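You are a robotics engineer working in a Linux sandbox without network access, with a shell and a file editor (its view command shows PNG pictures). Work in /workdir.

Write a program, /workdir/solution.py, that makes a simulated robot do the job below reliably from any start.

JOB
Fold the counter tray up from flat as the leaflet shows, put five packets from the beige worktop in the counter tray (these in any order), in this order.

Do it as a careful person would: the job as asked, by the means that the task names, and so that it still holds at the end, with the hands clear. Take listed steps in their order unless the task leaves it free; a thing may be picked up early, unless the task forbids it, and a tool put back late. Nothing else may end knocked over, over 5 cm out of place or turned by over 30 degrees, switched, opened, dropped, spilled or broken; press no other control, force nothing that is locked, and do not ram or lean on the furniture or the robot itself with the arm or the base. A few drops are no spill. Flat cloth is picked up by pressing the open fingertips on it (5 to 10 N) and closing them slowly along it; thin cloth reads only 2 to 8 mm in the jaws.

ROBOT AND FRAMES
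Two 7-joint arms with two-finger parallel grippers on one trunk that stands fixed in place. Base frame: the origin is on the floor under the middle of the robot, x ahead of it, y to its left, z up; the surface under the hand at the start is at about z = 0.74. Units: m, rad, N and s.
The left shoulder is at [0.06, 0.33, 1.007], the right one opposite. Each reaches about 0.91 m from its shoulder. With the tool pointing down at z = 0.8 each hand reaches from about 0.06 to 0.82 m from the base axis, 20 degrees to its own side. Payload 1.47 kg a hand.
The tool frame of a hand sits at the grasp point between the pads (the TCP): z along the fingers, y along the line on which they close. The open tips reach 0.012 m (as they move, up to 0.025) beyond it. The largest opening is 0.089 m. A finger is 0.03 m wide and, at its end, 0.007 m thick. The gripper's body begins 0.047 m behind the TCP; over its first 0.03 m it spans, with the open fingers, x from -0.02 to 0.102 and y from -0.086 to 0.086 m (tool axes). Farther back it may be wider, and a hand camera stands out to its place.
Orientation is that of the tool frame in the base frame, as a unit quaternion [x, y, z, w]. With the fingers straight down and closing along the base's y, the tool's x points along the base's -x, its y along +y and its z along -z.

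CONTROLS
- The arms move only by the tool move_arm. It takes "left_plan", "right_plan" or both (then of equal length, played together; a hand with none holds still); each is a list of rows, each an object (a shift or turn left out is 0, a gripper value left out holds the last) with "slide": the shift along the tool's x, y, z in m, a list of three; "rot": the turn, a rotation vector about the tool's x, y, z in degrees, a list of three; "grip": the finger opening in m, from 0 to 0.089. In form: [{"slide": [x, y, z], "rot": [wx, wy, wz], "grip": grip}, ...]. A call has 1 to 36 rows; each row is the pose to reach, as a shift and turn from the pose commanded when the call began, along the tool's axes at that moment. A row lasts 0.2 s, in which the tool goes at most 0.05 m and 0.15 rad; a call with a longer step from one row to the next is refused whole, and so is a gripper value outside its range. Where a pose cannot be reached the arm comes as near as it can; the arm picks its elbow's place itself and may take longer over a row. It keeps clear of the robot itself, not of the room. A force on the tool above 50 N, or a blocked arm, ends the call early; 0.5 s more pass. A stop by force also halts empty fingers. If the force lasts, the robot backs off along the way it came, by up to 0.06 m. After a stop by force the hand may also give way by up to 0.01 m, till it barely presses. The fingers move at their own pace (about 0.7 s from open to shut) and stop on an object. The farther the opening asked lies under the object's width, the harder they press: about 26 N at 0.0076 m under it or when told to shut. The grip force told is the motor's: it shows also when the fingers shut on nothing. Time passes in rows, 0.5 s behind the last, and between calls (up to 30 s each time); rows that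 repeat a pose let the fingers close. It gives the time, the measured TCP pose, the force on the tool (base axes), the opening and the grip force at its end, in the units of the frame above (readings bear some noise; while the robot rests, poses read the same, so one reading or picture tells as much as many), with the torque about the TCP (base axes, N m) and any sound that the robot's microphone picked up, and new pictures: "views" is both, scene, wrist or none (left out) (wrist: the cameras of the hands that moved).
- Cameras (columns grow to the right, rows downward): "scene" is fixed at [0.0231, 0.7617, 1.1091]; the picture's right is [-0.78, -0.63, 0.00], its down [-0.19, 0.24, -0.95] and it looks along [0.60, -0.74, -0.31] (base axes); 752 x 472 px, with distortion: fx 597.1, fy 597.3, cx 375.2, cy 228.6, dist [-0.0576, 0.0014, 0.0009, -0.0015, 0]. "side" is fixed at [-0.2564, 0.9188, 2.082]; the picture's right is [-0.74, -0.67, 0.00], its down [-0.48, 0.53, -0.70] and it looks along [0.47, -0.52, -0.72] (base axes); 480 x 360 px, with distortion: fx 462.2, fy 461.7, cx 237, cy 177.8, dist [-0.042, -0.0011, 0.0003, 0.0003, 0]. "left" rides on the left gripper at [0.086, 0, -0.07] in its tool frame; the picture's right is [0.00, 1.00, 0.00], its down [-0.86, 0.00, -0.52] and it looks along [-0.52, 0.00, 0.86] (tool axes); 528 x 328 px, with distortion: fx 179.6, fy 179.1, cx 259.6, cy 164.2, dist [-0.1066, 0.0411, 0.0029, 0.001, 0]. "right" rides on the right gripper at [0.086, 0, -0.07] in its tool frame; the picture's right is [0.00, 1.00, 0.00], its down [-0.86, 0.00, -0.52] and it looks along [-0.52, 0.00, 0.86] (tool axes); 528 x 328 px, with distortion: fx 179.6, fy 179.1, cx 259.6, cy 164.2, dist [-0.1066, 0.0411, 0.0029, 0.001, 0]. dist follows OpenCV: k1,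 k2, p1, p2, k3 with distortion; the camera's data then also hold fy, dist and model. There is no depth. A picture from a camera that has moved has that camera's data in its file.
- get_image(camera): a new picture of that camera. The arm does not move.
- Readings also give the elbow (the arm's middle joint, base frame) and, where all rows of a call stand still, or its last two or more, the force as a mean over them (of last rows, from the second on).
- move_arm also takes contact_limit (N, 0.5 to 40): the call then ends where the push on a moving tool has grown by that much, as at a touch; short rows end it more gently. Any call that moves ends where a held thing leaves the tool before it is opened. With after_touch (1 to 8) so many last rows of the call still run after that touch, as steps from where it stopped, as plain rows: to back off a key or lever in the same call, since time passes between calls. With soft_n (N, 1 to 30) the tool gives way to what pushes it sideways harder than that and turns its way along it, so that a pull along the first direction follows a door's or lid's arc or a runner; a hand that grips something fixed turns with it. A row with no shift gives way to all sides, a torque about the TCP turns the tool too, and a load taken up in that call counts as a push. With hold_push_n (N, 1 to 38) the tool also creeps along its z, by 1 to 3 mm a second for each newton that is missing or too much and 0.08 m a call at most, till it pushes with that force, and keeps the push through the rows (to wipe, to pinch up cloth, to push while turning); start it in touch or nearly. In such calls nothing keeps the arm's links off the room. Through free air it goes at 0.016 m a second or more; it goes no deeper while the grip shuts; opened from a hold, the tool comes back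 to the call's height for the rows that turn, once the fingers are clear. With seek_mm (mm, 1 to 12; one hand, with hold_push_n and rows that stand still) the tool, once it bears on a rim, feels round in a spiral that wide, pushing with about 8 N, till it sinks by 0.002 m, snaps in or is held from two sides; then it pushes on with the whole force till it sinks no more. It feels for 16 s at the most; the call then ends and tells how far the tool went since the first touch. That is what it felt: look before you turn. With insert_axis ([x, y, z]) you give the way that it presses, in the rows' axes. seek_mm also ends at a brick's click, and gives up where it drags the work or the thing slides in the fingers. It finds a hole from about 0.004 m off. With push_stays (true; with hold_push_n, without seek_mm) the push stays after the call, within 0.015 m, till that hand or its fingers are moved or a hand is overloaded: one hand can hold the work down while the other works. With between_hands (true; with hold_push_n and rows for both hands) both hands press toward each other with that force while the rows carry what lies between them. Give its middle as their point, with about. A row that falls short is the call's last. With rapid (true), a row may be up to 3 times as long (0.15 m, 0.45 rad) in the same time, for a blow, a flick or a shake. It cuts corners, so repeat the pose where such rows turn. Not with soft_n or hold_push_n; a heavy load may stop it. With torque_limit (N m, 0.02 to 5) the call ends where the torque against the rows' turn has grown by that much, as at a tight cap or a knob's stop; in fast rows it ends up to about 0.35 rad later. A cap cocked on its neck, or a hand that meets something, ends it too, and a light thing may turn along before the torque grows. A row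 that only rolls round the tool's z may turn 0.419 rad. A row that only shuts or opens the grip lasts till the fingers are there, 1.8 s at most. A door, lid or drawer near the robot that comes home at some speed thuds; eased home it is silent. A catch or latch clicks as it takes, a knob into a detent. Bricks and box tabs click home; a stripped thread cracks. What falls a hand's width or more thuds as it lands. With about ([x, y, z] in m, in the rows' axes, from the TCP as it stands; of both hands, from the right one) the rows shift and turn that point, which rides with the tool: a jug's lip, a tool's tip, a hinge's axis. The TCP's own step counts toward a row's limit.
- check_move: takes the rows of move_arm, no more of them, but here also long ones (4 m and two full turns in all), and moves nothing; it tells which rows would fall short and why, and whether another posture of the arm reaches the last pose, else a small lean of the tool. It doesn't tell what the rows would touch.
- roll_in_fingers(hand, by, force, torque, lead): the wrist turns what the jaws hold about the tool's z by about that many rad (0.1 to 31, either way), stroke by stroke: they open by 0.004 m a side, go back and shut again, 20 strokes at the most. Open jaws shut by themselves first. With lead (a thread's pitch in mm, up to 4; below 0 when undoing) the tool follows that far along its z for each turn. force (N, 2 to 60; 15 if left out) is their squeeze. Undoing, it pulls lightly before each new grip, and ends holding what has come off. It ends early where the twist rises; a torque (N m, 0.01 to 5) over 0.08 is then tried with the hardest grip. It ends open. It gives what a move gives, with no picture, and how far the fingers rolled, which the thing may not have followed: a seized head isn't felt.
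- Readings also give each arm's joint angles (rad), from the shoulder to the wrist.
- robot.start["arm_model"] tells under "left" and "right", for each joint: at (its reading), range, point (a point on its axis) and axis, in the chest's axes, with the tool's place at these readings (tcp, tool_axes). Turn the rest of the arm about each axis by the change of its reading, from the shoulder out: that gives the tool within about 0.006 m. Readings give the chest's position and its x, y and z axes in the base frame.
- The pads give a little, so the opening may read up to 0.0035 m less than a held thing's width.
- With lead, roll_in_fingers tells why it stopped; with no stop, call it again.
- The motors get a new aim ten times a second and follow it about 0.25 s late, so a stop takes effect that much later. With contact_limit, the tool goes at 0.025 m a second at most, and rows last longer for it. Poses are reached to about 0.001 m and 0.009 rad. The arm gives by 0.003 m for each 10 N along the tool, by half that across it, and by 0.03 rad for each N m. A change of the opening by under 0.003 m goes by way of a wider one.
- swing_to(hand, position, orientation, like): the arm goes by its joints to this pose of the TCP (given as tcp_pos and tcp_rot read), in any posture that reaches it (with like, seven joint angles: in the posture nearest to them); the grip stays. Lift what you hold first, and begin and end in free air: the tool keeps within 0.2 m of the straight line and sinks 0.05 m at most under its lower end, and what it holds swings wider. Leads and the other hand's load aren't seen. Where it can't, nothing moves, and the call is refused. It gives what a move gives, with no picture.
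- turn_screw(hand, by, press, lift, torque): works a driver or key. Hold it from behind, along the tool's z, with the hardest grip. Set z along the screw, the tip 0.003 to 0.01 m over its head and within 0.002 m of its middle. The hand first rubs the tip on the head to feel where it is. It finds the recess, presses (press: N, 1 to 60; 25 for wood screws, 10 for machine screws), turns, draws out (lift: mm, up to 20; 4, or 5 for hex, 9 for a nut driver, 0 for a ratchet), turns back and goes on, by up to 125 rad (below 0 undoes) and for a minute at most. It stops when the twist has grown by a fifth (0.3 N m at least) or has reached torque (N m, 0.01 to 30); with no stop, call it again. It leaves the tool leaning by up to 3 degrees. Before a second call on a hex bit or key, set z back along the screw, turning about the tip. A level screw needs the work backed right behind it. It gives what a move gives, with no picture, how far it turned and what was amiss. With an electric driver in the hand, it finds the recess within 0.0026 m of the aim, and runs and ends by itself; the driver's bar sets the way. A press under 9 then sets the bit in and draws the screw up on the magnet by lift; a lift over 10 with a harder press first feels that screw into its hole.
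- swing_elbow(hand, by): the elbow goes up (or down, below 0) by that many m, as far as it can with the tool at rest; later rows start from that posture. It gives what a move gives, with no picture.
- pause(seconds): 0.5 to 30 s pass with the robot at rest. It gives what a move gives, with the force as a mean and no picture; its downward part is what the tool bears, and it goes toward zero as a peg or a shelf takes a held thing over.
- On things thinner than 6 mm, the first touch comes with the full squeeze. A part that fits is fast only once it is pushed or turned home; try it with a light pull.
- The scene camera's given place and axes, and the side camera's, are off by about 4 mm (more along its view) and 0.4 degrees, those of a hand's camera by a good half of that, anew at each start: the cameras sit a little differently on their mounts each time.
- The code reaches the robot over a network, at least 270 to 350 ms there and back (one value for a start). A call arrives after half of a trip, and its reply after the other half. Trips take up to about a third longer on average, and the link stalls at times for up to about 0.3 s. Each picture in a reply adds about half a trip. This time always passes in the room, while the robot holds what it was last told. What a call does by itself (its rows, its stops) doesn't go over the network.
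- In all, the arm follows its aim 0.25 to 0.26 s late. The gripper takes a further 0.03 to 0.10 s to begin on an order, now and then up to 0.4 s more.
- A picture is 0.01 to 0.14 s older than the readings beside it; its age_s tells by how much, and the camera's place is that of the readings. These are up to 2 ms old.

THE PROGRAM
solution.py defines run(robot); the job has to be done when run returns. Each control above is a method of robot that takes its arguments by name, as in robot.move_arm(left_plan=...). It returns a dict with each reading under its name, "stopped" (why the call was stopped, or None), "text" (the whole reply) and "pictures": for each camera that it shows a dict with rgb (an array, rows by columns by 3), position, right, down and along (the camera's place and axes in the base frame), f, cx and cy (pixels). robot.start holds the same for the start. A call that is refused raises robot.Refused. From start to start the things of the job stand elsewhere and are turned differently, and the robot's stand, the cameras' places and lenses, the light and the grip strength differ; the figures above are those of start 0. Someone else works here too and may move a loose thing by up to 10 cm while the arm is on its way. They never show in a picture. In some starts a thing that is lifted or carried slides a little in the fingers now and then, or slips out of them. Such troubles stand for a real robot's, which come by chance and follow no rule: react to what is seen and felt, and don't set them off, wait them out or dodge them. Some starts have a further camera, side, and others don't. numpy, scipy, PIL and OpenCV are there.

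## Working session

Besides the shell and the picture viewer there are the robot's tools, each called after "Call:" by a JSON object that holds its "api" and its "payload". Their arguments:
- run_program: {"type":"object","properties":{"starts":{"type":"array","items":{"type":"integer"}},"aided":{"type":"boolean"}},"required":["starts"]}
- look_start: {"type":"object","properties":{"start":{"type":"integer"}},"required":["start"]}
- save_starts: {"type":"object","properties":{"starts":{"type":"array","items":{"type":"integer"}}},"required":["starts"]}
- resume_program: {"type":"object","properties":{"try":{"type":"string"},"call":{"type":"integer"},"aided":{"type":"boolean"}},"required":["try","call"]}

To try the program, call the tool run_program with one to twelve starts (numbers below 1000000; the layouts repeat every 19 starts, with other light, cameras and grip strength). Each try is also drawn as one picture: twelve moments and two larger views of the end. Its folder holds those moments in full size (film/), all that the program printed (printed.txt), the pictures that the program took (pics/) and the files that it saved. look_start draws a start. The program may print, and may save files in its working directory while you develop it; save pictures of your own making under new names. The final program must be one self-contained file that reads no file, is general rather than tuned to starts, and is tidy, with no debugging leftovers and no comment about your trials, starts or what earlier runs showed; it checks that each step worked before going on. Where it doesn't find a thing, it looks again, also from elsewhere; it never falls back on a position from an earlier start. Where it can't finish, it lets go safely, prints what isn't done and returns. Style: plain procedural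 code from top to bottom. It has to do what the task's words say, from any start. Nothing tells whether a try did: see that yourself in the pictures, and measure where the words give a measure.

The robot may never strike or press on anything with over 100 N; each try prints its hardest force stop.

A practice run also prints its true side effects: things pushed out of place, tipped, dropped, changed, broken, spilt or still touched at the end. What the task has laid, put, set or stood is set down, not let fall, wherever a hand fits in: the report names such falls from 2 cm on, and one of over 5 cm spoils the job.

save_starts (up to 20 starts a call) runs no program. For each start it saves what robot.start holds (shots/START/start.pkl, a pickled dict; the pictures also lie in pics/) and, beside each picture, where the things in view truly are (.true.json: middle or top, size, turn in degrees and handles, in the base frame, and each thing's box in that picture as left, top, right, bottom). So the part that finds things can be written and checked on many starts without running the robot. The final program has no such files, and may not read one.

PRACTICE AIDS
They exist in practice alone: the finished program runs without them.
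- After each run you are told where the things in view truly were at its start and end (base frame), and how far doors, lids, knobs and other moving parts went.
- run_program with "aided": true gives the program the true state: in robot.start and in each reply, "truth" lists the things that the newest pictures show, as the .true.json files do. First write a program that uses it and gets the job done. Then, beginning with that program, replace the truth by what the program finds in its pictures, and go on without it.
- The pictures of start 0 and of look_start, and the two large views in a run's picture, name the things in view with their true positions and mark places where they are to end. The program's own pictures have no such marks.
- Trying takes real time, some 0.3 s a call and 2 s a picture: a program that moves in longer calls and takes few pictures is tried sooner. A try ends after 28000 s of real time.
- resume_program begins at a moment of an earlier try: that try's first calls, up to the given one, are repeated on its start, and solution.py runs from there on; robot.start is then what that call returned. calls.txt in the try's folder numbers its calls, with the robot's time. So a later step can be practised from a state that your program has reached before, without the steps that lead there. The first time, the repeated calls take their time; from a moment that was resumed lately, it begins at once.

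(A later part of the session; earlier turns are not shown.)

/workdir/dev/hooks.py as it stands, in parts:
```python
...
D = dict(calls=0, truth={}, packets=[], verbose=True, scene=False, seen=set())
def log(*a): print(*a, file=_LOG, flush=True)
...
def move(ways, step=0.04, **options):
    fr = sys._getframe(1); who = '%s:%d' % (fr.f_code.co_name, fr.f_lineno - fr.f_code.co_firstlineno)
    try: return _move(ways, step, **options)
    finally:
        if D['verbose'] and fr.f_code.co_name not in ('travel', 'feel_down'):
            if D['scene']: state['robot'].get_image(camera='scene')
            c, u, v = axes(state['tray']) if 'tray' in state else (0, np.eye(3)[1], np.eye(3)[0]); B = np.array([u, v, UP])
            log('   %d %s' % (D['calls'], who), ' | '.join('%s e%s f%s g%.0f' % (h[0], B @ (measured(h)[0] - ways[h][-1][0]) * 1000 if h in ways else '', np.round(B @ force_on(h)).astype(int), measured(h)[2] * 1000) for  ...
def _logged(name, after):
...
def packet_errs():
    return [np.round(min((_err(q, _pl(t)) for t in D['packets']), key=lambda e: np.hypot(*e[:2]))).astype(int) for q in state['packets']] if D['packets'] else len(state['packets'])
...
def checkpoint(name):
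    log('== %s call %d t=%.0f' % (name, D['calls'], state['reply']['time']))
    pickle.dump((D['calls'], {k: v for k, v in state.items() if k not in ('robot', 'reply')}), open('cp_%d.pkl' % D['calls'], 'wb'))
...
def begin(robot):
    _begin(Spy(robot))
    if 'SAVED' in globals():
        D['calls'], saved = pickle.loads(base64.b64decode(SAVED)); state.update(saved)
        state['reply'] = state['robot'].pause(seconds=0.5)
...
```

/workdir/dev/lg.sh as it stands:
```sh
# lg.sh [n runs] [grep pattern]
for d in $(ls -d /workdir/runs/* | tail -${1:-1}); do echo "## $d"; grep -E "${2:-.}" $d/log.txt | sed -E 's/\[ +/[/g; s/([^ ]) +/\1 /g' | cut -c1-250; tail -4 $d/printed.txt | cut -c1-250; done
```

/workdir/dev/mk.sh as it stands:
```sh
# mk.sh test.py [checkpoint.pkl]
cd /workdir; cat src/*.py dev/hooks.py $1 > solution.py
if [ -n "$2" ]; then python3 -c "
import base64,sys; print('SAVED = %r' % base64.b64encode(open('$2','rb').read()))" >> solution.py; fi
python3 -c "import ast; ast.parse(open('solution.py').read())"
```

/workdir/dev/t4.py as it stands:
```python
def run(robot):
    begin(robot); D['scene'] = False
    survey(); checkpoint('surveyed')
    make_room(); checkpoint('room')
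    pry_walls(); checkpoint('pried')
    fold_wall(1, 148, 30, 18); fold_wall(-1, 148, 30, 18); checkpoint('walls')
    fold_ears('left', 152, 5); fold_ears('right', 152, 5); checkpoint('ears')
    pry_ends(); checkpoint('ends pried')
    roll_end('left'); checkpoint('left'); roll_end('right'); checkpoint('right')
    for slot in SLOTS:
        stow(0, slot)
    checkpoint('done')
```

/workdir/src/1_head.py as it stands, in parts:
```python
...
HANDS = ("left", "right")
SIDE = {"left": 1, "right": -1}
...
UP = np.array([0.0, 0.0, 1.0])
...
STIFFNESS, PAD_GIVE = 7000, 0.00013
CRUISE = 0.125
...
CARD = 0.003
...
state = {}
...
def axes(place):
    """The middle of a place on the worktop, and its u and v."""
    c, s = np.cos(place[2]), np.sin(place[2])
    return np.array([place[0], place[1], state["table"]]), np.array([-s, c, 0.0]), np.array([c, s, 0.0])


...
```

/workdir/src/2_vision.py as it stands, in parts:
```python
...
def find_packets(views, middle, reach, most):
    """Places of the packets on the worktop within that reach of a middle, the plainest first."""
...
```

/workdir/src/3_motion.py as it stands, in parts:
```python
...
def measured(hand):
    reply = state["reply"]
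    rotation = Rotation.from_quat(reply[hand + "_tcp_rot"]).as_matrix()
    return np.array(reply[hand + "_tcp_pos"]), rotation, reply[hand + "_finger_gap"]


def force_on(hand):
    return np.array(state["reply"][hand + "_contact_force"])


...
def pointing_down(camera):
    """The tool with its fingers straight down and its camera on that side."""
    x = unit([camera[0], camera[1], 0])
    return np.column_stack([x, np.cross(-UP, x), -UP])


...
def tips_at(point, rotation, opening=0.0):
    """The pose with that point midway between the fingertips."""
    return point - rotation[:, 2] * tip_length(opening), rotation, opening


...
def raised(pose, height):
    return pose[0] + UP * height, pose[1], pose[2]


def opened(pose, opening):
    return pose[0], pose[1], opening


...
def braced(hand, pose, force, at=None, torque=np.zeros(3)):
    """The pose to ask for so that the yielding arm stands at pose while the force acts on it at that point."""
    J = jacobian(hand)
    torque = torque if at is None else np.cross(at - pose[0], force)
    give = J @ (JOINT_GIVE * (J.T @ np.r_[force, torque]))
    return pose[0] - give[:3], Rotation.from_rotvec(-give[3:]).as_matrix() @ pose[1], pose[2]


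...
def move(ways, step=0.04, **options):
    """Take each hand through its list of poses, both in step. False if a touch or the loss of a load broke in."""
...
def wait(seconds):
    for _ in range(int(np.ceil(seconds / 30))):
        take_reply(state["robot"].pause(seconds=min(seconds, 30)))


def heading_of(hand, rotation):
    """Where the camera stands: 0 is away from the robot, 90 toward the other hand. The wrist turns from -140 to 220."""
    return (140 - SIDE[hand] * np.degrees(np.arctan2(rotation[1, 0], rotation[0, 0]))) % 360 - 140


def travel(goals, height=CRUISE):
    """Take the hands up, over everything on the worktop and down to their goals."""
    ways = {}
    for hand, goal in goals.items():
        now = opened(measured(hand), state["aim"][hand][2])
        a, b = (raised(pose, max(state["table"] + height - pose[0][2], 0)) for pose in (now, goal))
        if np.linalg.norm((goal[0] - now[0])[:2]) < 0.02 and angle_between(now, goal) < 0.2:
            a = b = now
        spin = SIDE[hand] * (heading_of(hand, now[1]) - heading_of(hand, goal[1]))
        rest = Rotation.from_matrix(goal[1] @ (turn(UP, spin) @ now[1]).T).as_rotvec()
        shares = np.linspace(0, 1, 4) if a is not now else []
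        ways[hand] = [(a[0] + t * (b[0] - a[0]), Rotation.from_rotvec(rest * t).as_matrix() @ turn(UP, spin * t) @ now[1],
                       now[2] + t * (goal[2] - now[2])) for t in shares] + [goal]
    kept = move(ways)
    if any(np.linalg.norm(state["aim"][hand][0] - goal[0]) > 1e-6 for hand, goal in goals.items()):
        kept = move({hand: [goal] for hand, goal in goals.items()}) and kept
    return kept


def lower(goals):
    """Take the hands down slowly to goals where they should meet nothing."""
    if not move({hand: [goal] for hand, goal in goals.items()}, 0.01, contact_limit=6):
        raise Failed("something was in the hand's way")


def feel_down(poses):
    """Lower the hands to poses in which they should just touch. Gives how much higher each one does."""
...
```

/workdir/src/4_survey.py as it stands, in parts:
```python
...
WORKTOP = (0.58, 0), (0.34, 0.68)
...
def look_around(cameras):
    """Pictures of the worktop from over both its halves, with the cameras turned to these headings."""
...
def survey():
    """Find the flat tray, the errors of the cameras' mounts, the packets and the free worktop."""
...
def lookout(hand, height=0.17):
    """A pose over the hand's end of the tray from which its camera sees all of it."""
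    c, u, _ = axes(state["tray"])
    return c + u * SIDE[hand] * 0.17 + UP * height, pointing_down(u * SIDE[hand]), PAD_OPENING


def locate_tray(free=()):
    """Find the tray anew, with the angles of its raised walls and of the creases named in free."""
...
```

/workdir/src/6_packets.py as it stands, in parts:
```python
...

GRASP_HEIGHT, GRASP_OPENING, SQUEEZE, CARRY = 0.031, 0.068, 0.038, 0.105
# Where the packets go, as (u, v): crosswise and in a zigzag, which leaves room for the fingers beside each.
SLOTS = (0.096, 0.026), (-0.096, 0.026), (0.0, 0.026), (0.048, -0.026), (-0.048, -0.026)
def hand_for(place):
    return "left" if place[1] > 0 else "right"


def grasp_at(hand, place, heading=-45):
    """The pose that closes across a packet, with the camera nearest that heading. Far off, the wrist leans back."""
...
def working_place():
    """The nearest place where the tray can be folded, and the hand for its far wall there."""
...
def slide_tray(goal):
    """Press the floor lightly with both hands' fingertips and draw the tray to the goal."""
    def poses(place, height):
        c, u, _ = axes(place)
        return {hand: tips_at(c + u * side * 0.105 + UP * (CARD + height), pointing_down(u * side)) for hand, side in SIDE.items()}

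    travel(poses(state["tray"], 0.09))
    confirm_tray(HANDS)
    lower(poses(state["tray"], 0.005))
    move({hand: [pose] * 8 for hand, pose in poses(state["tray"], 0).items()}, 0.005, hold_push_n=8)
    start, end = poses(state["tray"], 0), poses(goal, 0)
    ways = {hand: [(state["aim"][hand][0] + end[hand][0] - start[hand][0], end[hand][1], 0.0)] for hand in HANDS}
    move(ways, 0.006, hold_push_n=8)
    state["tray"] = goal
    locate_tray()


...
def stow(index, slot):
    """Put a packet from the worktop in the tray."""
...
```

```bash
cd /workdir; python3 - <<'E'
import pickle,numpy as np
np.set_printoptions(precision=2,suppress=True,linewidth=200)
for s in range(19):
    d=pickle.load(open(f'shots/{s}/start.pkl','rb'))
    print(s,*[(np.array(d[h+'_tcp_pos']),np.array(d[h+'_tcp_rot']),np.array(d[h+'_joint angles'])) for h in ('left','right')])
print(d['arm_model']['left']['range'],d['arm_model']['right']['range'])
E
```

```text
0 (array([0.36, 0.29, 1.08]), array([0., 1., 0., 0.]), array([ 0.56, -0.61, -0.29,  2.24, -0.17,  1.5 , -2.81])) (array([ 0.44, -0.13,  1.05]), array([0., 1., 0., 0.]), array([ 0.97, -0.18, -0.45,  1.97, -0.08,  1.33, -2.6 ]))
1 (array([0.3 , 0.65, 1.04]), array([0., 1., 0., 0.]), array([-0.59, -0.28, -0.3 ,  2.1 , -0.08,  1.31,  2.29])) (array([ 0.46, -0.07,  1.04]), array([0., 1., 0., 0.]), array([ 0.49, -0.01,  0.09,  1.86,  0.  ,  1.3 , -2.56]))
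2 (array([0.43, 0.17, 1.01]), array([0., 1., 0., 0.]), array([ 0.68, -0.26, -0.25,  2.17, -0.07,  1.22, -2.68])) (array([ 0.43, -0.17,  1.  ]), array([0., 1., 0., 0.]), array([ 1.44, -0.41, -0.9 ,  2.17, -0.33,  1.25, -2.44]))
3 (array([0.49, 0.36, 0.98]), array([-0.,  1.,  0.,  0.]), array([-1.63,  0.83,  1.9 ,  2.1 , -0.78,  1.43, -2.6 ])) (array([ 0.39, -0.07,  1.08]), array([0., 1., 0., 0.]), array([ 0.66, -0.21,  0.01,  1.93,  0.  ,  1.42, -2.47]))
4 (array([0.44, 0.26, 1.03]), array([0., 1., 0., 0.]), array([ 1.27, -0.53, -0.89,  2.15, -0.41,  1.36, -2.59])) (array([ 0.45, -0.12,  1.04]), array([0., 1., 0., 0.]), array([ 0.75, -0.13, -0.23,  1.96, -0.03,  1.31, -2.62]))
5 (array([0.44, 0.15, 1.05]), array([0., 1., 0., 0.]), array([ 1.19, -0.26, -0.65,  2.01, -0.16,  1.34, -2.55])) (array([ 0.47, -0.2 ,  0.99]), array([0., 1., 0., 0.]), array([ 1.83, -0.7 , -1.22,  2.1 , -0.67,  1.38, -2.29]))
6 (array([0.45, 0.43, 1.05]), array([0., 1., 0., 0.]), array([-0.86, -0.31,  0.53,  2.08,  0.16,  1.34,  2.75])) (array([ 0.46, -0.08,  0.99]), array([0., 1., 0., 0.]), array([ 0.46, -0.02,  0.1 ,  2.01,  0.  ,  1.15, -2.58]))
7 (array([0.37, 0.28, 1.08]), array([0., 1., 0., 0.]), array([ 1.01, -0.73, -0.57,  2.21, -0.37,  1.57, -2.58])) (array([ 0.38, -0.07,  1.06]), array([0., 1., 0., 0.]), array([ 0.75, -0.23, -0.07,  2.01, -0.02,  1.35, -2.46]))
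8 (array([0.42, 0.2 , 1.01]), array([0., 1., 0., 0.]), array([ 0.67, -0.34, -0.28,  2.24, -0.1 ,  1.24, -2.71])) (array([ 0.43, -0.17,  1.04]), array([0., 1., 0., 0.]), array([ 1.44, -0.42, -0.86,  2.09, -0.32,  1.35, -2.45]))
9 (array([0.47, 0.41, 1.08]), array([0., 1., 0., 0.]), array([-1.43, -0.42,  1.  ,  1.9 ,  0.35,  1.49,  2.64])) (array([ 0.46, -0.07,  1.  ]), array([0., 1., 0., 0.]), array([ 0.51, -0.  ,  0.07,  1.96,  0.  ,  1.19, -2.56]))
10 (array([0.49, 0.22, 1.  ]), array([0., 1., 0., 0.]), array([ 1.76, -0.55, -1.26,  2.03, -0.54,  1.34, -2.45])) (array([ 0.43, -0.17,  1.01]), array([0., 1., 0., 0.]), array([ 1.44, -0.43, -0.89,  2.15, -0.34,  1.28, -2.44]))
11 (array([0.46, 0.21, 1.02]), array([-0.,  1.,  0.,  0.]), array([ 1.32, -0.34, -0.89,  2.09, -0.28,  1.28, -2.6 ])) (array([ 0.41, -0.21,  1.04]), array([0., 1., 0., 0.]), array([ 1.4 , -0.58, -0.83,  2.15, -0.42,  1.42, -2.41]))
12 (array([0.47, 0.25, 0.99]), array([0., 1., 0., 0.]), array([ 1.52, -0.55, -1.13,  2.15, -0.52,  1.28, -2.53])) (array([ 0.38, -0.09,  1.08]), array([0., 1., 0., 0.]), array([ 0.81, -0.28, -0.15,  2.01, -0.04,  1.41, -2.47]))
13 (array([0.42, 0.18, 1.04]), array([0., 1., 0., 0.]), array([ 0.68, -0.3 , -0.26,  2.12, -0.08,  1.32, -2.69])) (array([ 0.43, -0.18,  1.02]), array([0., 1., 0., 0.]), array([ 1.43, -0.46, -0.87,  2.15, -0.36,  1.32, -2.44]))
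14 (array([0.44, 0.3 , 1.04]), array([0., 1., 0., 0.]), array([ 0.9 , -0.44, -0.68,  2.15, -0.28,  1.35, -2.81])) (array([ 0.46, -0.05,  1.03]), array([0., 1., 0., 0.]), array([ 0.54,  0.02,  0.07,  1.84, -0.  ,  1.27, -2.54]))
15 (array([0.47, 0.2 , 0.97]), array([0., 1., 0., 0.]), array([ 0.62, -0.13, -0.3 ,  2.15, -0.04,  1.11, -2.81])) (array([ 0.42, -0.19,  1.05]), array([0., 1., 0., 0.]), array([ 1.43, -0.52, -0.84,  2.1 , -0.39,  1.42, -2.42]))
16 (array([0.39, 0.25, 1.08]), array([0., 1., 0., 0.]), array([ 1.06, -0.58, -0.59,  2.14, -0.31,  1.51, -2.57])) (array([ 0.43, -0.17,  1.04]), array([0., 1., 0., 0.]), array([ 1.44, -0.43, -0.86,  2.09, -0.33,  1.36, -2.44]))
17 (array([0.53, 0.21, 0.98]), array([0., 1., 0., 0.]), array([ 0.04,  0.06,  0.22,  1.93, -0.01,  1.16, -2.88])) (array([ 0.39, -0.25,  1.08]), array([0., 1., 0., 0.]), array([ 1.31, -0.74, -0.72,  2.14, -0.46,  1.6 , -2.43]))
18 (array([0.31, 0.65, 0.99]), array([0., 1., 0., 0.]), array([-0.45, -0.27, -0.42,  2.24, -0.12,  1.15,  2.33])) (array([ 0.45, -0.1 ,  1.02]), array([0., 1., 0., 0.]), array([ 0.47, -0.09,  0.05,  1.99,  0.  ,  1.24, -2.62]))
[[-3.05433, 3.05433], [-2.02458, 2.05949], [-3.05433, 3.05433], [-0.05236, 3.15905], [-3.05433, 3.05433], [-1.65806, 3.10669], [-3.05433, 3.05433]] [[-3.05433, 3.05433], [-2.02458, 2.05949], [-3.05433, 3.05433], [-0.05236, 3.15905], [-3.05433, 3.05433], [-1.65806, 3.10669], [-3.05433, 3.05433]]
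```

```bash
cd /workdir; python3 - <<'E'
import re
p='src/3_motion.py'; s=open(p).read()
s=s.replace('''def travel(goals, height=CRUISE):''','''def wound_heading(hand):
    """The hand's heading now, with the whole turns that its last joint tells of."""
    heading = heading_of(hand, measured(hand)[1])
    return heading - 360 * round((heading + np.degrees(state["reply"][hand + "_joint angles"][6])) / 360)


def travel(goals, height=CRUISE):''')
s=s.replace("spin = SIDE[hand] * (heading_of(hand, now[1]) - heading_of(hand, goal[1]))","spin = SIDE[hand] * (wound_heading(hand) - heading_of(hand, goal[1]))")
s=s.replace("shares = np.linspace(0, 1, 4) if a is not now else []","shares = np.linspace(0, 1, 4) if a is not now or abs(spin) > 90 else []")
open(p,'w').write(s)
p='dev/hooks.py'; s=open(p).read()
s=s.replace("f%s g%.0f' %","f%s g%.1f/%.0f' %").replace("measured(h)[2] * 1000) for h in HANDS if h in ways or","measured(h)[2] * 1000, state['reply'][h + '_gripper_force']) for h in HANDS if h in ways or")
open(p,'w').write(s)
E
cat > dev/t5.py <<'E'
def run(robot):
    begin(robot); D['scene'] = False
    survey(); checkpoint('surveyed')
    for p in state['packets'][:3]:
        hand = hand_for(p)
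        travel({hand: raised(grasp_at(hand, p), 0.09)})
        g = grasp_at(hand, p)
        lower({hand: g})
        for o in (0.046, 0.043, 0.040, 0.037, 0.034, 0.031):
            move({hand: [opened(g, o)] * 2})
            log(o, state['reply']['text'][-300:].replace('\n', ' ') if o == 0.037 else '')
        move({hand: [opened(raised(g, 0.03), o)] * 2})
        wait(3); log(state['reply'][hand + '_gripper_force'], measured(hand)[2], force_on(hand))
        move({hand: [opened(g, o)] * 2})
        move({hand: [g] * 2})
        travel({hand: lookout(hand)})
E
sh dev/mk.sh dev/t5.py
```

```text
(no output)
```

Call:
{"api": "run_program", "payload": {"starts": [1]}}

```text
start 1: the program ran to its end; ended at 111 s after 52 calls; force stops 0; side effects: none; picture: runs/047_start1/film.png
truly, at the start (base frame, m): counter tray middle [0.637, 0.084, 0.741], turned -128.0 degrees; packet middle [0.708, 0.396, 0.76], turned -71.0 degrees; counter tray inside top [0.641, 0.081, 0.743], turned -128.0 degrees; packet middle [0.62, -0.347, 0.76], turned -93.0 degrees; packet middle [0.595, 0.409, 0.76], turned -118.0 degrees; packet middle [0.503, -0.229, 0.76], turned -59.0 degrees; packet middle [0.509, 0.39, 0.76], turned -82.0 degrees; counter tray right inner wall middle [0.489, -0.104, 0.741], turned to 0.0 degrees (shut 90.0, open 0.0); counter tray right wall top middle [0.508, -0.081, 0.741], turned to 0.0 degrees (shut 90.0, open 0.0); counter tray right outer wall middle [0.526, -0.058, 0.741], turned to 0.0 degrees (shut 90.0, open 0.0); counter tray right front ear middle [0.443, 0.002, 0.741], turned to 0.0 degrees (shut 90.0, open 0.0); counter tray right back ear middle [0.603, -0.124, 0.741], turned to 0.0 degrees (shut 90.0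, open 0.0); counter tray front wall middle [0.556, 0.148, 0.741], turned to 0.0 degrees (shut 90.0, open 0.0); counter tray back wall middle [0.718, 0.02, 0.741], turned to 0.0 degrees (shut 90.0, open 0.0)
truly, at the end (base frame, m): counter tray middle [0.637, 0.084, 0.741], turned -128.0 degrees; packet middle [0.504, -0.228, 0.76], turned -59.0 degrees; counter tray inside top [0.641, 0.081, 0.743], turned -128.0 degrees; packet middle [0.622, -0.346, 0.76], turned -91.0 degrees; packet middle [0.597, 0.407, 0.76], turned -118.0 degrees; packet middle [0.509, 0.39, 0.76], turned -82.0 degrees; packet middle [0.708, 0.396, 0.76], turned -71.0 degrees; counter tray right outer wall middle [0.526, -0.058, 0.741], turned to 0.0 degrees (shut 90.0, open 0.0); counter tray left outer wall middle [0.749, 0.225, 0.741], turned to 0.0 degrees (shut 90.0, open 0.0); counter tray right wall top middle [0.508, -0.081, 0.741], turned to 0.0 degrees (shut 90.0, open 0.0); counter tray left wall top middle [0.767, 0.249, 0.741], turned to 0.0 degrees (shut 90.0, open 0.0); counter tray right inner wall middle [0.489, -0.104, 0.741], turned to 0.0 degrees (shut 90.0, open 0.0); counter tray left inner wall middle [0.785, 0.272, 0.741], turned to 0.0 degrees (shut 90.0, open 0.0); counter tray right back ear middle [0.603, -0.124, 0.741], turned to 0.0 degrees (shut 90.0, open 0.0); counter tray right front ear middle [0.443, 0.002, 0.741], turned to 0.0 degrees (shut 90.0, open 0.0); counter tray left front ear middle [0.671, 0.292, 0.741], turned to 0.0 degrees (shut 90.0, open 0.0)
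truly, parts that move: counter tray right inner wall turns from 90 (shut) to 0 (open) degrees: 0 at the start, 0 to 0 on the way, 0 at the end; counter tray right wall top turns from 90 (shut) to 0 (open) degrees: 0 at the start, 0 to 0 on the way, 0 at the end; counter tray right outer wall turns from 90 (shut) to 0 (open) degrees: 0 at the start, 0 to 0 on the way, 0 at the end; counter tray right front ear turns from 90 (shut) to 0 (open) degrees: 0 at the start, 0 to 0 on the way, 0 at the end; counter tray right back ear turns from 90 (shut) to 0 (open) degrees: 0 at the start, 0 to 0 on the way, 0 at the end; counter tray front wall turns from 90 (shut) to 0 (open) degrees: 0 at the start, 0 to 0 on the way, 0 at the end; counter tray back wall turns from 90 (shut) to 0 (open) degrees: 0 at the start, 0 to 0 on the way, 0 at the end; counter tray left front ear turns from 90 (shut) to 0 (open) degrees: 0 at the start, 0 to 0 on the way, 0 at the end
```

```bash
cd /workdir; sh dev/lg.sh 1
```

```text
## /workdir/runs/047_start1
survey [635 83 -38] err mounts [1.7 0. 1.1 -2.6 2.2 -2.3] [-0.8 -1.5 1.3 3.3 -1.1 2.4] packets 5
== surveyed call 13 t=26
   15 lower:2 r e[0.3 1. 0.3] f[0 0 0] g68.0/0 
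   16 run:9 r e[0.3 0.8 0.4] f[0 1 0] g46.2/0 
0.046 
   17 run:9 r e[0.3 0.8 0.4] f[0 0 1] g42.8/0 
0.043 
   18 run:9 r e[0.3 0.8 0.4] f[0 0 0] g40.2/0 
0.04 
   19 run:9 r e[0.3 0.8 0.5] f[0 0 1] g39.0/5 
0.037 ht_gripper_force: 4.6 right_joint angles: [0.398, 0.305, -0.168, 2.297, 0.091, 0.545, 1.185] right_elbow: [0.1868, -0.2853, 1.2695] right joints allow a turn about the tool's z of: [2.443, -5.061] chest position: [0.0001, 0.0001, 1.007] chest a
   20 run:9 r e[0.3 0.8 0.6] f[0 -1 0] g38.3/10 
0.034 
   21 run:9 r e[0.3 0.8 0.6] f[0 0 0] g38.3/15 
0.031 
   22 run:11 r e[1. 1.5 0.1] f[0 0 0] g38.3/15 
14.9 0.0383 [0.6 0.1 0.5]
   24 run:13 r e[0.1 0.6 0. ] f[-1 0 0] g38.3/16 
   25 run:14 r e[0.1 0.6 0. ] f[0 0 0] g68.6/0 
   28 lower:2 r e[-0.2 -0.3 0.1] f[0 0 0] g68.0/0 
   29 run:9 r e[-0.2 -0.3 0.3] f[1 0 1] g45.9/0 
0.046 
   30 run:9 r e[-0.3 -0.2 0.3] f[1 0 0] g43.6/0 
0.043 
   31 run:9 r e[-0.2 -0.3 0.3] f[0 0 0] g40.0/0 
0.04 
   32 run:9 r e[-0.2 -0.3 0.4] f[0 0 0] g39.1/4 
0.037 ight_gripper_force: 3.6 right_joint angles: [0.159, 0.581, -0.202, 1.848, 0.164, 0.73, 1.45] right_elbow: [0.2627, -0.3065, 1.2209] right joints allow a turn about the tool's z of: [2.094, -5.236] chest position: [0.0001, 0.0001, 1.007] chest a
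   33 run:9 r e[-0.2 -0.3 0.5] f[0 0 0] g38.5/10 
0.034 
   34 run:9 r e[-0.2 -0.3 0.5] f[0 0 0] g38.5/15 
0.031 
   35 run:11 r e[1. 0.2 0.1] f[0 1 0] g38.5/15 
15.0 0.0385 [-0.8 -0.7 -0.2]
   37 run:13 r e[1.3 -0.6 -0.3] f[0 1 0] g38.5/15 
   38 run:14 r e[1.2 -0.7 -0.2] f[1 0 1] g68.3/0 
   41 lower:2 l e[-0.3 0.6 -0.4] f[0 0 -1] g67.9/0 
   42 run:9 l e[-0.1 0.5 -0.2] f[0 0 0] g46.2/0 
0.046 
   43 run:9 l e[-0.1 0.5 -0.2] f[0 0 0] g42.8/0 
0.043 
   44 run:9 l e[-0.1 0.5 -0.2] f[1 1 0] g39.9/0 
0.04 
   45 run:9 l e[-0.1 0.5 -0.1] f[0 0 0] g38.6/4 
0.037 ght_gripper_force: 0.0 right_joint angles: [0.681, 0.314, -0.162, 1.815, 0.056, 1.016, 2.728] right_elbow: [0.1741, -0.2495, 1.2692] left joints allow a turn about the tool's z of: [4.538, -2.793] chest position: [0.0001, 0.0001, 1.007] chest a
   46 run:9 l e[-0.1 0.5 -0.1] f[0 0 0] g38.6/10 
0.034 
   47 run:9 l e[-0.1 0.5 0. ] f[0 -1 0] g38.6/15 
0.031 
   48 run:11 l e[-0.2 1. 0.2] f[0 -1 0] g38.6/15 
14.9 0.0386 [0.3 -0.4 -0.1]
   50 run:13 l e[-0. 0.9 -0.9] f[0 0 0] g38.6/15 
   51 run:14 l e[-0. 0.9 -0.7] f[0 0 0] g68.5/0 
```

```bash
cd /workdir; sed -i 's/GRASP_HEIGHT, GRASP_OPENING, SQUEEZE, CARRY = 0.031, 0.068, 0.038, 0.105/GRASP_HEIGHT, GRASP_OPENING, SQUEEZE, CARRY = 0.031, 0.066, 0.030, 0.105/' src/6_packets.py; sh dev/mk.sh dev/t4.py
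```

```text
(no output)
```

Call:
{"api": "run_program", "payload": {"starts": [0,1], "aided": true}}

```text
start 0: the program crashed; ended at 75 s after 41 calls; force stops 1, the hardest at 50 N; side effects: counter tray is still touched; picture: runs/048_start0/film.png
truly, at the start (base frame, m): counter tray middle [0.541, 0.069, 0.741], turned -105.0 degrees; packet middle [0.403, 0.381, 0.76], turned -115.0 degrees; counter tray inside top [0.545, 0.068, 0.743], turned -105.0 degrees; packet middle [0.628, 0.394, 0.76], turned -93.0 degrees; packet middle [0.685, -0.355, 0.76], turned -86.0 degrees; packet middle [0.532, -0.256, 0.76], turned -89.0 degrees; packet middle [0.524, 0.405, 0.76], turned -85.0 degrees; counter tray right wall top middle [0.486, -0.133, 0.741], turned to 0.0 degrees (shut 90.0, open 0.0); counter tray right inner wall middle [0.478, -0.162, 0.741], turned to 0.0 degrees (shut 90.0, open 0.0); counter tray right outer wall middle [0.494, -0.105, 0.741], turned to 0.0 degrees (shut 90.0, open 0.0); counter tray right front ear middle [0.394, -0.082, 0.741], turned to 0.0 degrees (shut 90.0, open 0.0); counter tray right back ear middle [0.591, -0.135, 0.741], turned to 0.0 degrees (shut 90.0, open 0.0); counter tray left front ear middle [0.491, 0.274, 0.741], turned to 0.0 degrees (shut 90.0, open 0.0); counter tray front wall middle [0.441, 0.096, 0.741], turned to 0.0 degrees (shut 90.0, open 0.0); counter tray back wall middle [0.641, 0.042, 0.741], turned to 0.0 degrees (shut 90.0, open 0.0); counter tray left outer wall middle [0.588, 0.243, 0.741], turned to 0.0 degrees (shut 90.0, open 0.0)
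truly, at the end (base frame, m): counter tray middle [0.52, 0.052, 0.741], turned -108.0 degrees; packet middle [0.563, -0.286, 0.76], turned -90.0 degrees; counter tray inside top [0.524, 0.051, 0.743], turned -108.0 degrees; packet middle [0.63, 0.422, 0.76], turned -93.0 degrees; packet middle [0.685, -0.355, 0.76], turned -86.0 degrees; packet middle [0.403, 0.381, 0.76], turned -115.0 degrees; packet middle [0.524, 0.405, 0.76], turned -85.0 degrees; counter tray right outer wall middle [0.465, -0.119, 0.742], turned to 0.1 degrees (shut 90.0, open 0.0); counter tray left outer wall middle [0.576, 0.223, 0.742], turned to 0.1 degrees (shut 90.0, open 0.0); counter tray right wall top middle [0.456, -0.148, 0.742], turned to -0.0 degrees (shut 90.0, open 0.0); counter tray left wall top middle [0.585, 0.252, 0.742], turned to -0.0 degrees (shut 90.0, open 0.0); counter tray right front ear middle [0.367, -0.092, 0.742], turned to 0.0 degrees (shut 90.0, open 0.0); counter tray left front ear middle [0.48, 0.259, 0.742], turned to 0.0 degrees (shut 90.0, open 0.0); counter tray left back ear middle [0.674, 0.196, 0.742], turned to 0.1 degrees (shut 90.0, open 0.0); counter tray right back ear middle [0.561, -0.155, 0.742], turned to 0.1 degrees (shut 90.0, open 0.0); counter tray right inner wall middle [0.447, -0.176, 0.742], turned to -0.0 degrees (shut 90.0, open 0.0)
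truly, parts that move: counter tray right wall top turns from 90 (shut) to 0 (open) degrees: 0 at the start, 0 to 0 on the way, -0 at the end; counter tray right inner wall turns from 90 (shut) to 0 (open) degrees: 0 at the start, 0 to 0 on the way, -0 at the end; counter tray right outer wall turns from 90 (shut) to 0 (open) degrees: 0 at the start, 0 to 0.1 on the way, 0.1 at the end; counter tray right front ear turns from 90 (shut) to 0 (open) degrees: 0 at the start, 0 to 0 on the way, 0 at the end; counter tray right back ear turns from 90 (shut) to 0 (open) degrees: 0 at the start, 0 to 0.1 on the way, 0.1 at the end; counter tray left front ear turns from 90 (shut) to 0 (open) degrees: 0 at the start, 0 to 0 on the way, 0 at the end; counter tray front wall turns from 90 (shut) to 0 (open) degrees: 0 at the start, 0 to 0 on the way, 0 at the end; counter tray back wall turns from 90 (shut) to 0 (open) degrees: 0 at the start, 0 to 0 on the way, 0 at the end
Traceback (most recent call last):
  File "solution.py", line 1059, in run
    make_room(); checkpoint('room')
    ~~~~~~~~~^^
  File "solution.py", line 951, in make_room
    slide_tray(goal)
    ~~~~~~~~~~^^^^^^
  File "solution.py", line 935, in slide_tray
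    move(ways, 0.006, hold_push_n=8)
    ~~~~^^^^^^^^^^^^^^^^^^^^^^^^^^^^
  File "solution.py", line 1020, in move
    try: return _move(ways, step, **options)
                ~~~~~^^^^^^^^^^^^^^^^^^^^^^^
  File "solution.py", line 474, in move
    raise Failed(stopped)
<run_path>.Failed: stopped in row 7 (right hand): the force on the tool passed its limit at 50 N (the readings are from after the stop); the commanded pose is now the measured one

start 1: the program crashed; ended at 42 s after 21 calls; force stops 0; side effects: none; picture: runs/048_start1/film.png
truly, at the start (base frame, m): counter tray middle [0.637, 0.084, 0.741], turned -128.0 degrees; packet middle [0.708, 0.396, 0.76], turned -71.0 degrees; counter tray inside top [0.641, 0.081, 0.743], turned -128.0 degrees; packet middle [0.62, -0.347, 0.76], turned -93.0 degrees; packet middle [0.595, 0.409, 0.76], turned -118.0 degrees; packet middle [0.503, -0.229, 0.76], turned -59.0 degrees; packet middle [0.509, 0.39, 0.76], turned -82.0 degrees; counter tray right inner wall middle [0.489, -0.104, 0.741], turned to 0.0 degrees (shut 90.0, open 0.0); counter tray right wall top middle [0.508, -0.081, 0.741], turned to 0.0 degrees (shut 90.0, open 0.0); counter tray right outer wall middle [0.526, -0.058, 0.741], turned to 0.0 degrees (shut 90.0, open 0.0); counter tray right front ear middle [0.443, 0.002, 0.741], turned to 0.0 degrees (shut 90.0, open 0.0); counter tray right back ear middle [0.603, -0.124, 0.741], turned to 0.0 degrees (shut 90.0, open 0.0); counter tray front wall middle [0.556, 0.148, 0.741], turned to 0.0 degrees (shut 90.0, open 0.0); counter tray back wall middle [0.718, 0.02, 0.741], turned to 0.0 degrees (shut 90.0, open 0.0)
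truly, at the end (base frame, m): counter tray middle [0.637, 0.084, 0.741], turned -128.0 degrees; packet middle [0.51, -0.296, 0.76], turned -59.0 degrees; counter tray inside top [0.641, 0.081, 0.743], turned -128.0 degrees; packet middle [0.62, -0.347, 0.76], turned -93.0 degrees; packet middle [0.595, 0.409, 0.76], turned -118.0 degrees; packet middle [0.509, 0.39, 0.76], turned -82.0 degrees; packet middle [0.708, 0.396, 0.76], turned -71.0 degrees; counter tray left front ear middle [0.671, 0.292, 0.741], turned to 0.0 degrees (shut 90.0, open 0.0); counter tray front wall middle [0.556, 0.148, 0.741], turned to 0.0 degrees (shut 90.0, open 0.0); counter tray left outer wall middle [0.749, 0.225, 0.741], turned to 0.0 degrees (shut 90.0, open 0.0); counter tray left wall top middle [0.767, 0.249, 0.741], turned to 0.0 degrees (shut 90.0, open 0.0); counter tray left inner wall middle [0.785, 0.272, 0.741], turned to 0.0 degrees (shut 90.0, open 0.0); counter tray right back ear middle [0.603, -0.124, 0.741], turned to 0.0 degrees (shut 90.0, open 0.0); counter tray right inner wall middle [0.489, -0.104, 0.741], turned to 0.0 degrees (shut 90.0, open 0.0); counter tray right wall top middle [0.508, -0.081, 0.741], turned to 0.0 degrees (shut 90.0, open 0.0); counter tray right front ear middle [0.443, 0.002, 0.741], turned to 0.0 degrees (shut 90.0, open 0.0)
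truly, parts that move: counter tray right inner wall turns from 90 (shut) to 0 (open) degrees: 0 at the start, 0 to 0 on the way, 0 at the end; counter tray right wall top turns from 90 (shut) to 0 (open) degrees: 0 at the start, 0 to 0 on the way, 0 at the end; counter tray right outer wall turns from 90 (shut) to 0 (open) degrees: 0 at the start, 0 to 0 on the way, 0 at the end; counter tray right front ear turns from 90 (shut) to 0 (open) degrees: 0 at the start, 0 to 0 on the way, 0 at the end; counter tray right back ear turns from 90 (shut) to 0 (open) degrees: 0 at the start, 0 to 0 on the way, 0 at the end; counter tray front wall turns from 90 (shut) to 0 (open) degrees: 0 at the start, 0 to 0 on the way, 0 at the end; counter tray back wall turns from 90 (shut) to 0 (open) degrees: 0 at the start, 0 to 0 on the way, 0 at the end; counter tray left front ear turns from 90 (shut) to 0 (open) degrees: 0 at the start, 0 to 0 on the way, 0 at the end
Traceback (most recent call last):
  File "solution.py", line 1059, in run
    make_room(); checkpoint('room')
    ~~~~~~~~~^^
  File "solution.py", line 947, in make_room
    park(index, places)
    ~~~~^^^^^^^^^^^^^^^
  File "solution.py", line 890, in park
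    set_down(hand, (grasp[0] + np.r_[(spot - packet)[:2], 0], *grasp[1:]))
    ~~~~~~~~^^^^^^^^^^^^^^^^^^^^^^^^^^^^^^^^^^^^^^^^^^^^^^^^^^^^^^^^^^^^^^
  File "solution.py", line 860, in set_down
    raise Failed("a packet slipped out of the fingers")
<run_path>.Failed: a packet slipped out of the fingers
```

```bash
cd /workdir; sh dev/lg.sh 2
```

```text
## /workdir/runs/048_start0
survey [540 69 -15] err [-0.7 -0.4 -0.2] mounts [1.9 -1.1 0.6 1.3 2. -0.6] [2. 1.5 -3.3 4.1 1.9 0.4] packets [1 1 1] [3 -1 0] [1 -2 -1] [2 -2 -1] [-7 1 -4]
== surveyed call 12 t=16
   15 pick:11 r e[-1.3 -0.2 -1.2] f[0 1 0] g66.0/0 
   16 lower:2 r e[-0.4 -0.1 -0.4] f[1 0 0] g66.0/0 
   17 pick:13 r e[-0.3 -0.1 -0.2] f[0 -1 2] g36.7/23 
      STOP 19 stopped in row 16 (right hand): the force on the tool changed by as much as was asked; the commanded pose now lies on the row's li
   19 set_down:5 r e[-0.4 0.4 4.8] f[0 -1 0] g36.7/22 
   20 set_down:11 r e[0.8 -0.7 0. ] f[0 1 0] g47.9/0 
   21 set_down:12 r e[0.4 -1.2 -0.4] f[0 0 -1] g47.9/0 
   25 pick:11 l e[0.1 0.2 -0.2] f[0 1 1] g65.5/0 
   26 lower:2 l e[0.4 0.1 -0.2] f[-1 -1 1] g65.5/0 
   27 pick:13 l e[0.2 0.4 -0.3] f[1 0 0] g37.7/25 
      STOP 29 stopped in row 16 (left hand): the force on the tool changed by as much as was asked; the commanded pose now lies on the row's lin
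   29 set_down:5 l e[0.2 0.8 4.5] f[0 0 0] g37.7/25 
   30 set_down:11 l e[0. 0. -0.1] f[0 0 1] g48.8/0 
   31 set_down:12 l e[-0.9 -0.4 -0.1] f[-1 0 -1] g48.8/0 
  located 35 [541 69 -15] err [0. 0.2 -0.3] share 0.96 sd [0.2 0.3 0.1] || W 0 0 | L E 0 0 F 0 0 0 | R E 0 0 F 0 0 0
  confirmed err [0.3 1.3 -0.4] share 0.65 sd [0.2 0.3 0.1]
   39 lower:2 l e[0. -0.4 -0.9] f[-1 0 0] g0.0/20 | r e[-1. -0.9 0.5] f[0 -1 0] g0.1/21 
   40 slide_tray:9 l e[0.4 1.2 -0.2] f[0 -3 8] g0.0/20 | r e[-0.3 -0.3 -0.3] f[-2 -2 8] g0.1/20 
      STOP 41 stopped in row 7 (right hand): the force on the tool passed its limit at 50 N (the readings are from after the stop); the commande
   41 slide_tray:12 l e[1.3 2.9 3.9] f[0 1 1] g0.0/21 | r e[3.8 3.6 3.2] f[0 0 0] g0.1/22 
                ~~~~~^^^^^^^^^^^^^^^^^^^^^^^
  File "solution.py", line 474, in move
    raise Failed(stopped)
<run_path>.Failed: stopped in row 7 (right hand): the force on the tool passed its limit at 50 N (the readings are from after the stop); the commanded pose is now the measured one
## /workdir/runs/048_start1
survey [635 83 -38] err [-1.6 -0.9 0.2] mounts [1.6 -0. 1.2 -2.3 2.4 -2.6] [-0.8 -1.4 1.4 3.2 -1.2 2.5] packets [1 1 0] [2 2 2] [1 -3 0] [2 -1 -1] [-7 -3 0]
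== surveyed call 13 t=25
   16 pick:11 r e[0.3 0.7 0.9] f[0 0 0] g65.9/0 
   17 lower:2 r e[-0.7 -0.1 -0.3] f[-1 0 0] g65.9/0 
   18 pick:13 r e[-0.3 0.5 0.3] f[-1 0 3] g38.2/19 
      STOP 19 stopped in row 9 (right hand): the held thing left the tool; the commanded pose is now the measured one
    ~~~~~~~~^^^^^^^^^^^^^^^^^^^^^^^^^^^^^^^^^^^^^^^^^^^^^^^^^^^^^^^^^^^^^^
  File "solution.py", line 860, in set_down
    raise Failed("a packet slipped out of the fingers")
<run_path>.Failed: a packet slipped out of the fingers
```

```bash
cd /workdir; cat > dev/t5.py <<'E'
def run(robot):
    begin(robot); D['scene'] = True
    state['aim'] = {hand: braced(hand, measured(hand), force_on(hand), torque=state["reply"][hand + "_torque"]) for hand in HANDS}
    state['aim'] = {h: opened(p, 0.0) for h, p in state['aim'].items()}
    goal, back = working_place(); log(goal * 1000, state['tray'] * 1000)
    def poses(place, height):
        c, u, _ = axes(place)
        return {hand: tips_at(c + u * side * 0.105 + UP * (CARD + height), pointing_down(u * side)) for hand, side in SIDE.items()}
    a0 = dict(state['aim']); start = poses(state['tray'], 0)
    for t in np.linspace(0.1, 1, 10):
        end = poses(state['tray'] + t * (goal - state['tray']), 0)
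        move({hand: [(a0[hand][0] + end[hand][0] - start[hand][0], end[hand][1], 0.0)] for hand in HANDS}, 0.006)
        log(D['truth']['counter tray']['centre'], D['truth']['counter tray']['yaw'], [np.round(measured(h)[0] * 1000, 1) for h in HANDS], [state['reply'][h + '_torque'] for h in HANDS])
E
sh dev/mk.sh dev/t5.py runs/048_start0/cp_12.pkl; tail -5 runs/048_start0/calls.txt
```

```text
37 65.5 s get_image
38 66.0 s get_image
39 70.4 s move_arm
40 72.8 s move_arm
41 75.2 s move_arm
```

Call:
{"api": "resume_program", "payload": {"try": "048_start0", "call": 40, "aided": true}}

```text
start 0: the program ran to its end; ended at 89 s after 21 calls; force stops 0; side effects: counter tray is still touched; picture: runs/049_start0/film.png
truly, at the start (base frame, m): counter tray middle [0.541, 0.069, 0.741], turned -105.0 degrees; packet middle [0.403, 0.381, 0.76], turned -115.0 degrees; counter tray inside top [0.545, 0.068, 0.743], turned -105.0 degrees; packet middle [0.628, 0.394, 0.76], turned -93.0 degrees; packet middle [0.685, -0.355, 0.76], turned -86.0 degrees; packet middle [0.532, -0.256, 0.76], turned -89.0 degrees; packet middle [0.524, 0.405, 0.76], turned -85.0 degrees; counter tray right wall top middle [0.486, -0.133, 0.741], turned to 0.0 degrees (shut 90.0, open 0.0); counter tray right inner wall middle [0.478, -0.162, 0.741], turned to 0.0 degrees (shut 90.0, open 0.0); counter tray right outer wall middle [0.494, -0.105, 0.741], turned to 0.0 degrees (shut 90.0, open 0.0); counter tray right front ear middle [0.394, -0.082, 0.741], turned to 0.0 degrees (shut 90.0, open 0.0); counter tray right back ear middle [0.591, -0.135, 0.741], turned to 0.0 degrees (shut 90.0, open 0.0); counter tray left front ear middle [0.491, 0.274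, 0.741], turned to 0.0 degrees (shut 90.0, open 0.0); counter tray front wall middle [0.441, 0.096, 0.741], turned to 0.0 degrees (shut 90.0, open 0.0); counter tray back wall middle [0.641, 0.042, 0.741], turned to 0.0 degrees (shut 90.0, open 0.0); counter tray left outer wall middle [0.588, 0.243, 0.741], turned to 0.0 degrees (shut 90.0, open 0.0)
truly, at the end (base frame, m): counter tray middle [0.525, 0.056, 0.741], turned -107.0 degrees; packet middle [0.563, -0.286, 0.76], turned -90.0 degrees; counter tray inside top [0.528, 0.055, 0.743], turned -107.0 degrees; packet middle [0.63, 0.422, 0.76], turned -93.0 degrees; packet middle [0.685, -0.355, 0.76], turned -86.0 degrees; packet middle [0.403, 0.381, 0.76], turned -115.0 degrees; packet middle [0.524, 0.405, 0.76], turned -85.0 degrees; counter tray right outer wall middle [0.471, -0.116, 0.742], turned to 0.2 degrees (shut 90.0, open 0.0); counter tray left outer wall middle [0.579, 0.227, 0.742], turned to 0.2 degrees (shut 90.0, open 0.0); counter tray right wall top middle [0.462, -0.144, 0.742], turned to -0.0 degrees (shut 90.0, open 0.0); counter tray left wall top middle [0.587, 0.256, 0.742], turned to -0.0 degrees (shut 90.0, open 0.0); counter tray right front ear middle [0.372, -0.09, 0.742], turned to 0.0 degrees (shut 90.0, open 0.0); counter tray right inner wall middle [0.453, -0.172, 0.742], turned to -0.0 degrees (shut 90.0, open 0.0); counter tray left front ear middle [0.483, 0.262, 0.742], turned to 0.1 degrees (shut 90.0, open 0.0); counter tray right back ear middle [0.566, -0.151, 0.742], turned to 0.2 degrees (shut 90.0, open 0.0); counter tray left back ear middle [0.677, 0.201, 0.742], turned to 0.0 degrees (shut 90.0, open 0.0)
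truly, parts that move: counter tray right wall top turns from 90 (shut) to 0 (open) degrees: 0 at the start, 0 to 0 on the way, -0 at the end; counter tray right inner wall turns from 90 (shut) to 0 (open) degrees: 0 at the start, 0 to 0 on the way, -0 at the end; counter tray right outer wall turns from 90 (shut) to 0 (open) degrees: 0 at the start, 0 to 0.2 on the way, 0.2 at the end; counter tray right front ear turns from 90 (shut) to 0 (open) degrees: 0 at the start, 0 to 0.1 on the way, 0 at the end; counter tray right back ear turns from 90 (shut) to 0 (open) degrees: 0 at the start, 0 to 0.2 on the way, 0.2 at the end; counter tray left front ear turns from 90 (shut) to 0 (open) degrees: 0 at the start, 0 to 0.1 on the way, 0.1 at the end; counter tray front wall turns from 90 (shut) to 0 (open) degrees: 0 at the start, 0 to 0 on the way, 0 at the end; counter tray back wall turns from 90 (shut) to 0 (open) degrees: 0 at the start, 0 to 0 on the way, 0 at the end
```

```bash
cd /workdir; sh dev/lg.sh 1 | cut -c1-170
```

```text
## /workdir/runs/049_start0
[515. 50. -325.] [540.3 68.6 -264.9]
   15 run:11 l e[2.3 2.6 3.5] f[3 1 8] g0.0/20 | r e[2.7 2.9 3.2] f[0 2 7] g0.0/20 W ? ? | L E 0 0 F 0 -0 -0 | R E 0 0 F 0 -0 ?
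[0.541, 0.069, 0.741] -105.0 [array([569.7, 171. , 767.2]), array([512. , -32. , 767.2])] [[0.02, -0.02, -0.03], [-0.06, -0.04, 0.01]]
   17 run:11 l e[2.7 3. 3.5] f[3 1 8] g0.0/20 | r e[3. 2.9 3.1] f[1 3 7] g0.0/21 W ? ? | L E 0 0 F 0 -0 -0 | R E 0 0 F 0 -0 -0
[0.54, 0.068, 0.741] -106.0 [array([568.3, 169.2, 767.2]), array([508.9, -33.4, 767.1])] [[0.1, -0.03, -0.03], [-0.07, -0.07, 0.04]]
   19 run:11 l e[2.6 3.4 3.6] f[3 1 7] g0.0/20 | r e[3.2 3.6 3. ] f[2 3 8] g0.0/20 W ? ? | L E 0 0 F 0 -0 -0 | R E 0 0 F 0 -0 -0
[0.538, 0.066, 0.741] -106.0 [array([566.7, 167. , 767.3]), array([506.5, -35.1, 767. ])] [[0.04, -0.1, 0.02], [-0.03, -0.01, 0.0]]
   21 run:11 l e[1.7 2.5 3.5] f[2 1 8] g0.0/20 | r e[3.2 2.5 3.1] f[1 2 7] g0.0/20 W ? ? | L E 0 0 F 0 -0 -0 | R E 0 0 F 0 -0 -0
[0.536, 0.065, 0.741] -106.0 [array([563.7, 164.3, 767.2]), array([502.3, -36.5, 767.1])] [[-0.01, -0.01, -0.02], [-0.06, -0.03, 0.04]]
   23 run:11 l e[2.1 3. 3.7] f[4 0 9] g0.0/20 | r e[3.1 2.5 3.2] f[2 2 8] g0.0/20 W ? ? | L E 0 0 F 0 -0 -0 | R E 0 0 F 0 -0 -0
[0.534, 0.063, 0.741] -106.0 [array([562.3, 162.5, 767.4]), array([499.1, -38.3, 767.2])] [[0.11, 0.01, 0.0], [-0.06, -0.01, 0.07]]
   25 run:11 l e[2.1 2.6 3.5] f[2 0 8] g0.0/20 | r e[3.5 3.4 3.3] f[1 3 8] g0.0/20 W ? ? | L E 0 0 F 0 -0 -0 | R E 0 0 F 0 -0 -0
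[0.532, 0.062, 0.741] -106.0 [array([560. , 160.6, 767.2]), array([497. , -39.8, 767.3])] [[0.04, -0.04, 0.01], [-0.07, -0.05, 0.02]]
   27 run:11 l e[2. 3. 3.4] f[4 0 9] g0.0/20 | r e[3.1 2.9 3.3] f[1 1 7] g0.0/20 W ? ? | L E 0 0 F 0 -0 -0 | R E 0 0 F 0 -0 -0
[0.53, 0.06, 0.741] -107.0 [array([558.4, 158.3, 767.1]), array([493.2, -41.7, 767.3])] [[0.06, -0.04, -0.02], [-0.07, 0.02, 0.05]]
   29 run:11 l e[1.8 2.7 3.6] f[3 0 9] g0.0/20 | r e[3.4 2.8 3.1] f[2 3 6] g0.0/20 W ? ? | L E 0 0 F 0 -0 -0 | R E 0 0 F 0 -0 -0
[0.528, 0.059, 0.741] -107.0 [array([556.2, 156.1, 767.3]), array([490.1, -43.1, 767.1])] [[0.05, -0.05, -0.01], [-0.04, -0.07, 0.02]]
   31 run:11 l e[1.8 3.1 3.5] f[3 1 8] g0.0/21 | r e[2.8 2.6 3.4] f[0 2 7] g0.0/20 W ? ? | L E 0 0 F 0 -0 -0 | R E 0 0 F 0 -0 -0
[0.526, 0.057, 0.741] -107.0 [array([554.6, 154. , 767.2]), array([486.6, -45.3, 767.4])] [[0.09, 0.06, 0.05], [-0.04, -0.02, 0.0]]
   33 run:11 l e[2. 3.1 3.5] f[3 0 8] g0.0/20 | r e[3.5 3.3 3.3] f[2 2 7] g0.0/20 W ? ? | L E 0 0 F 0 -0 -0 | R E 0 0 F 0 -0 -0
[0.525, 0.056, 0.741] -107.0 [array([552.7, 152.1, 767.2]), array([484.3, -46.4, 767.3])] [[0.04, -0.02, -0.03], [-0.06, 0.0, 0.01]]
```

```bash
cd /workdir; python3 - <<'E'
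p='src/6_packets.py'; s=open(p).read()
a=s.index('    lower(poses(state["tray"], 0.005))'); b=s.index('    state["tray"] = goal\n')
s=s[:a]+'''    lower(poses(state["tray"], 0.006))
    heights = {hand: height - 0.002 for hand, height in feel_down(poses(state["tray"], 0)).items()}
    legs = int(np.linalg.norm((goal - state["tray"]) * (1, 1, 0.1)) / 0.025) + 1
    for place in np.linspace(state["tray"], goal, legs + 1):
        move({hand: [poses(place, heights[hand])[hand]] for hand in HANDS}, 0.006)
        for hand in HANDS:
            heights[hand] += (force_on(hand)[2] - 8) / STIFFNESS / 2
'''+s[b:]
open(p,'w').write(s)
E
cat > dev/t5.py <<'E'
def run(robot):
    begin(robot); D['scene'] = False
    locate_tray(); state['packets'] = find_packets(look_around((0, -90)), *WORKTOP, 5); log(packet_errs())
    for slot in SLOTS:
        stow(0, slot); checkpoint('stowed')
        state['robot'].get_image(camera='scene')
    D['dump'] = True; locate_tray()
E
sh dev/mk.sh dev/t5.py runs/042_start10/cp_227.pkl; tail -3 runs/042_start10/calls.txt; head -3 runs/042_start10/calls.txt
```

```text
225 431.3 s move_arm
226 431.6 s get_image
227 432.1 s get_image
1 2.4 s move_arm
2 2.8 s get_image
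3 3.3 s get_image
```

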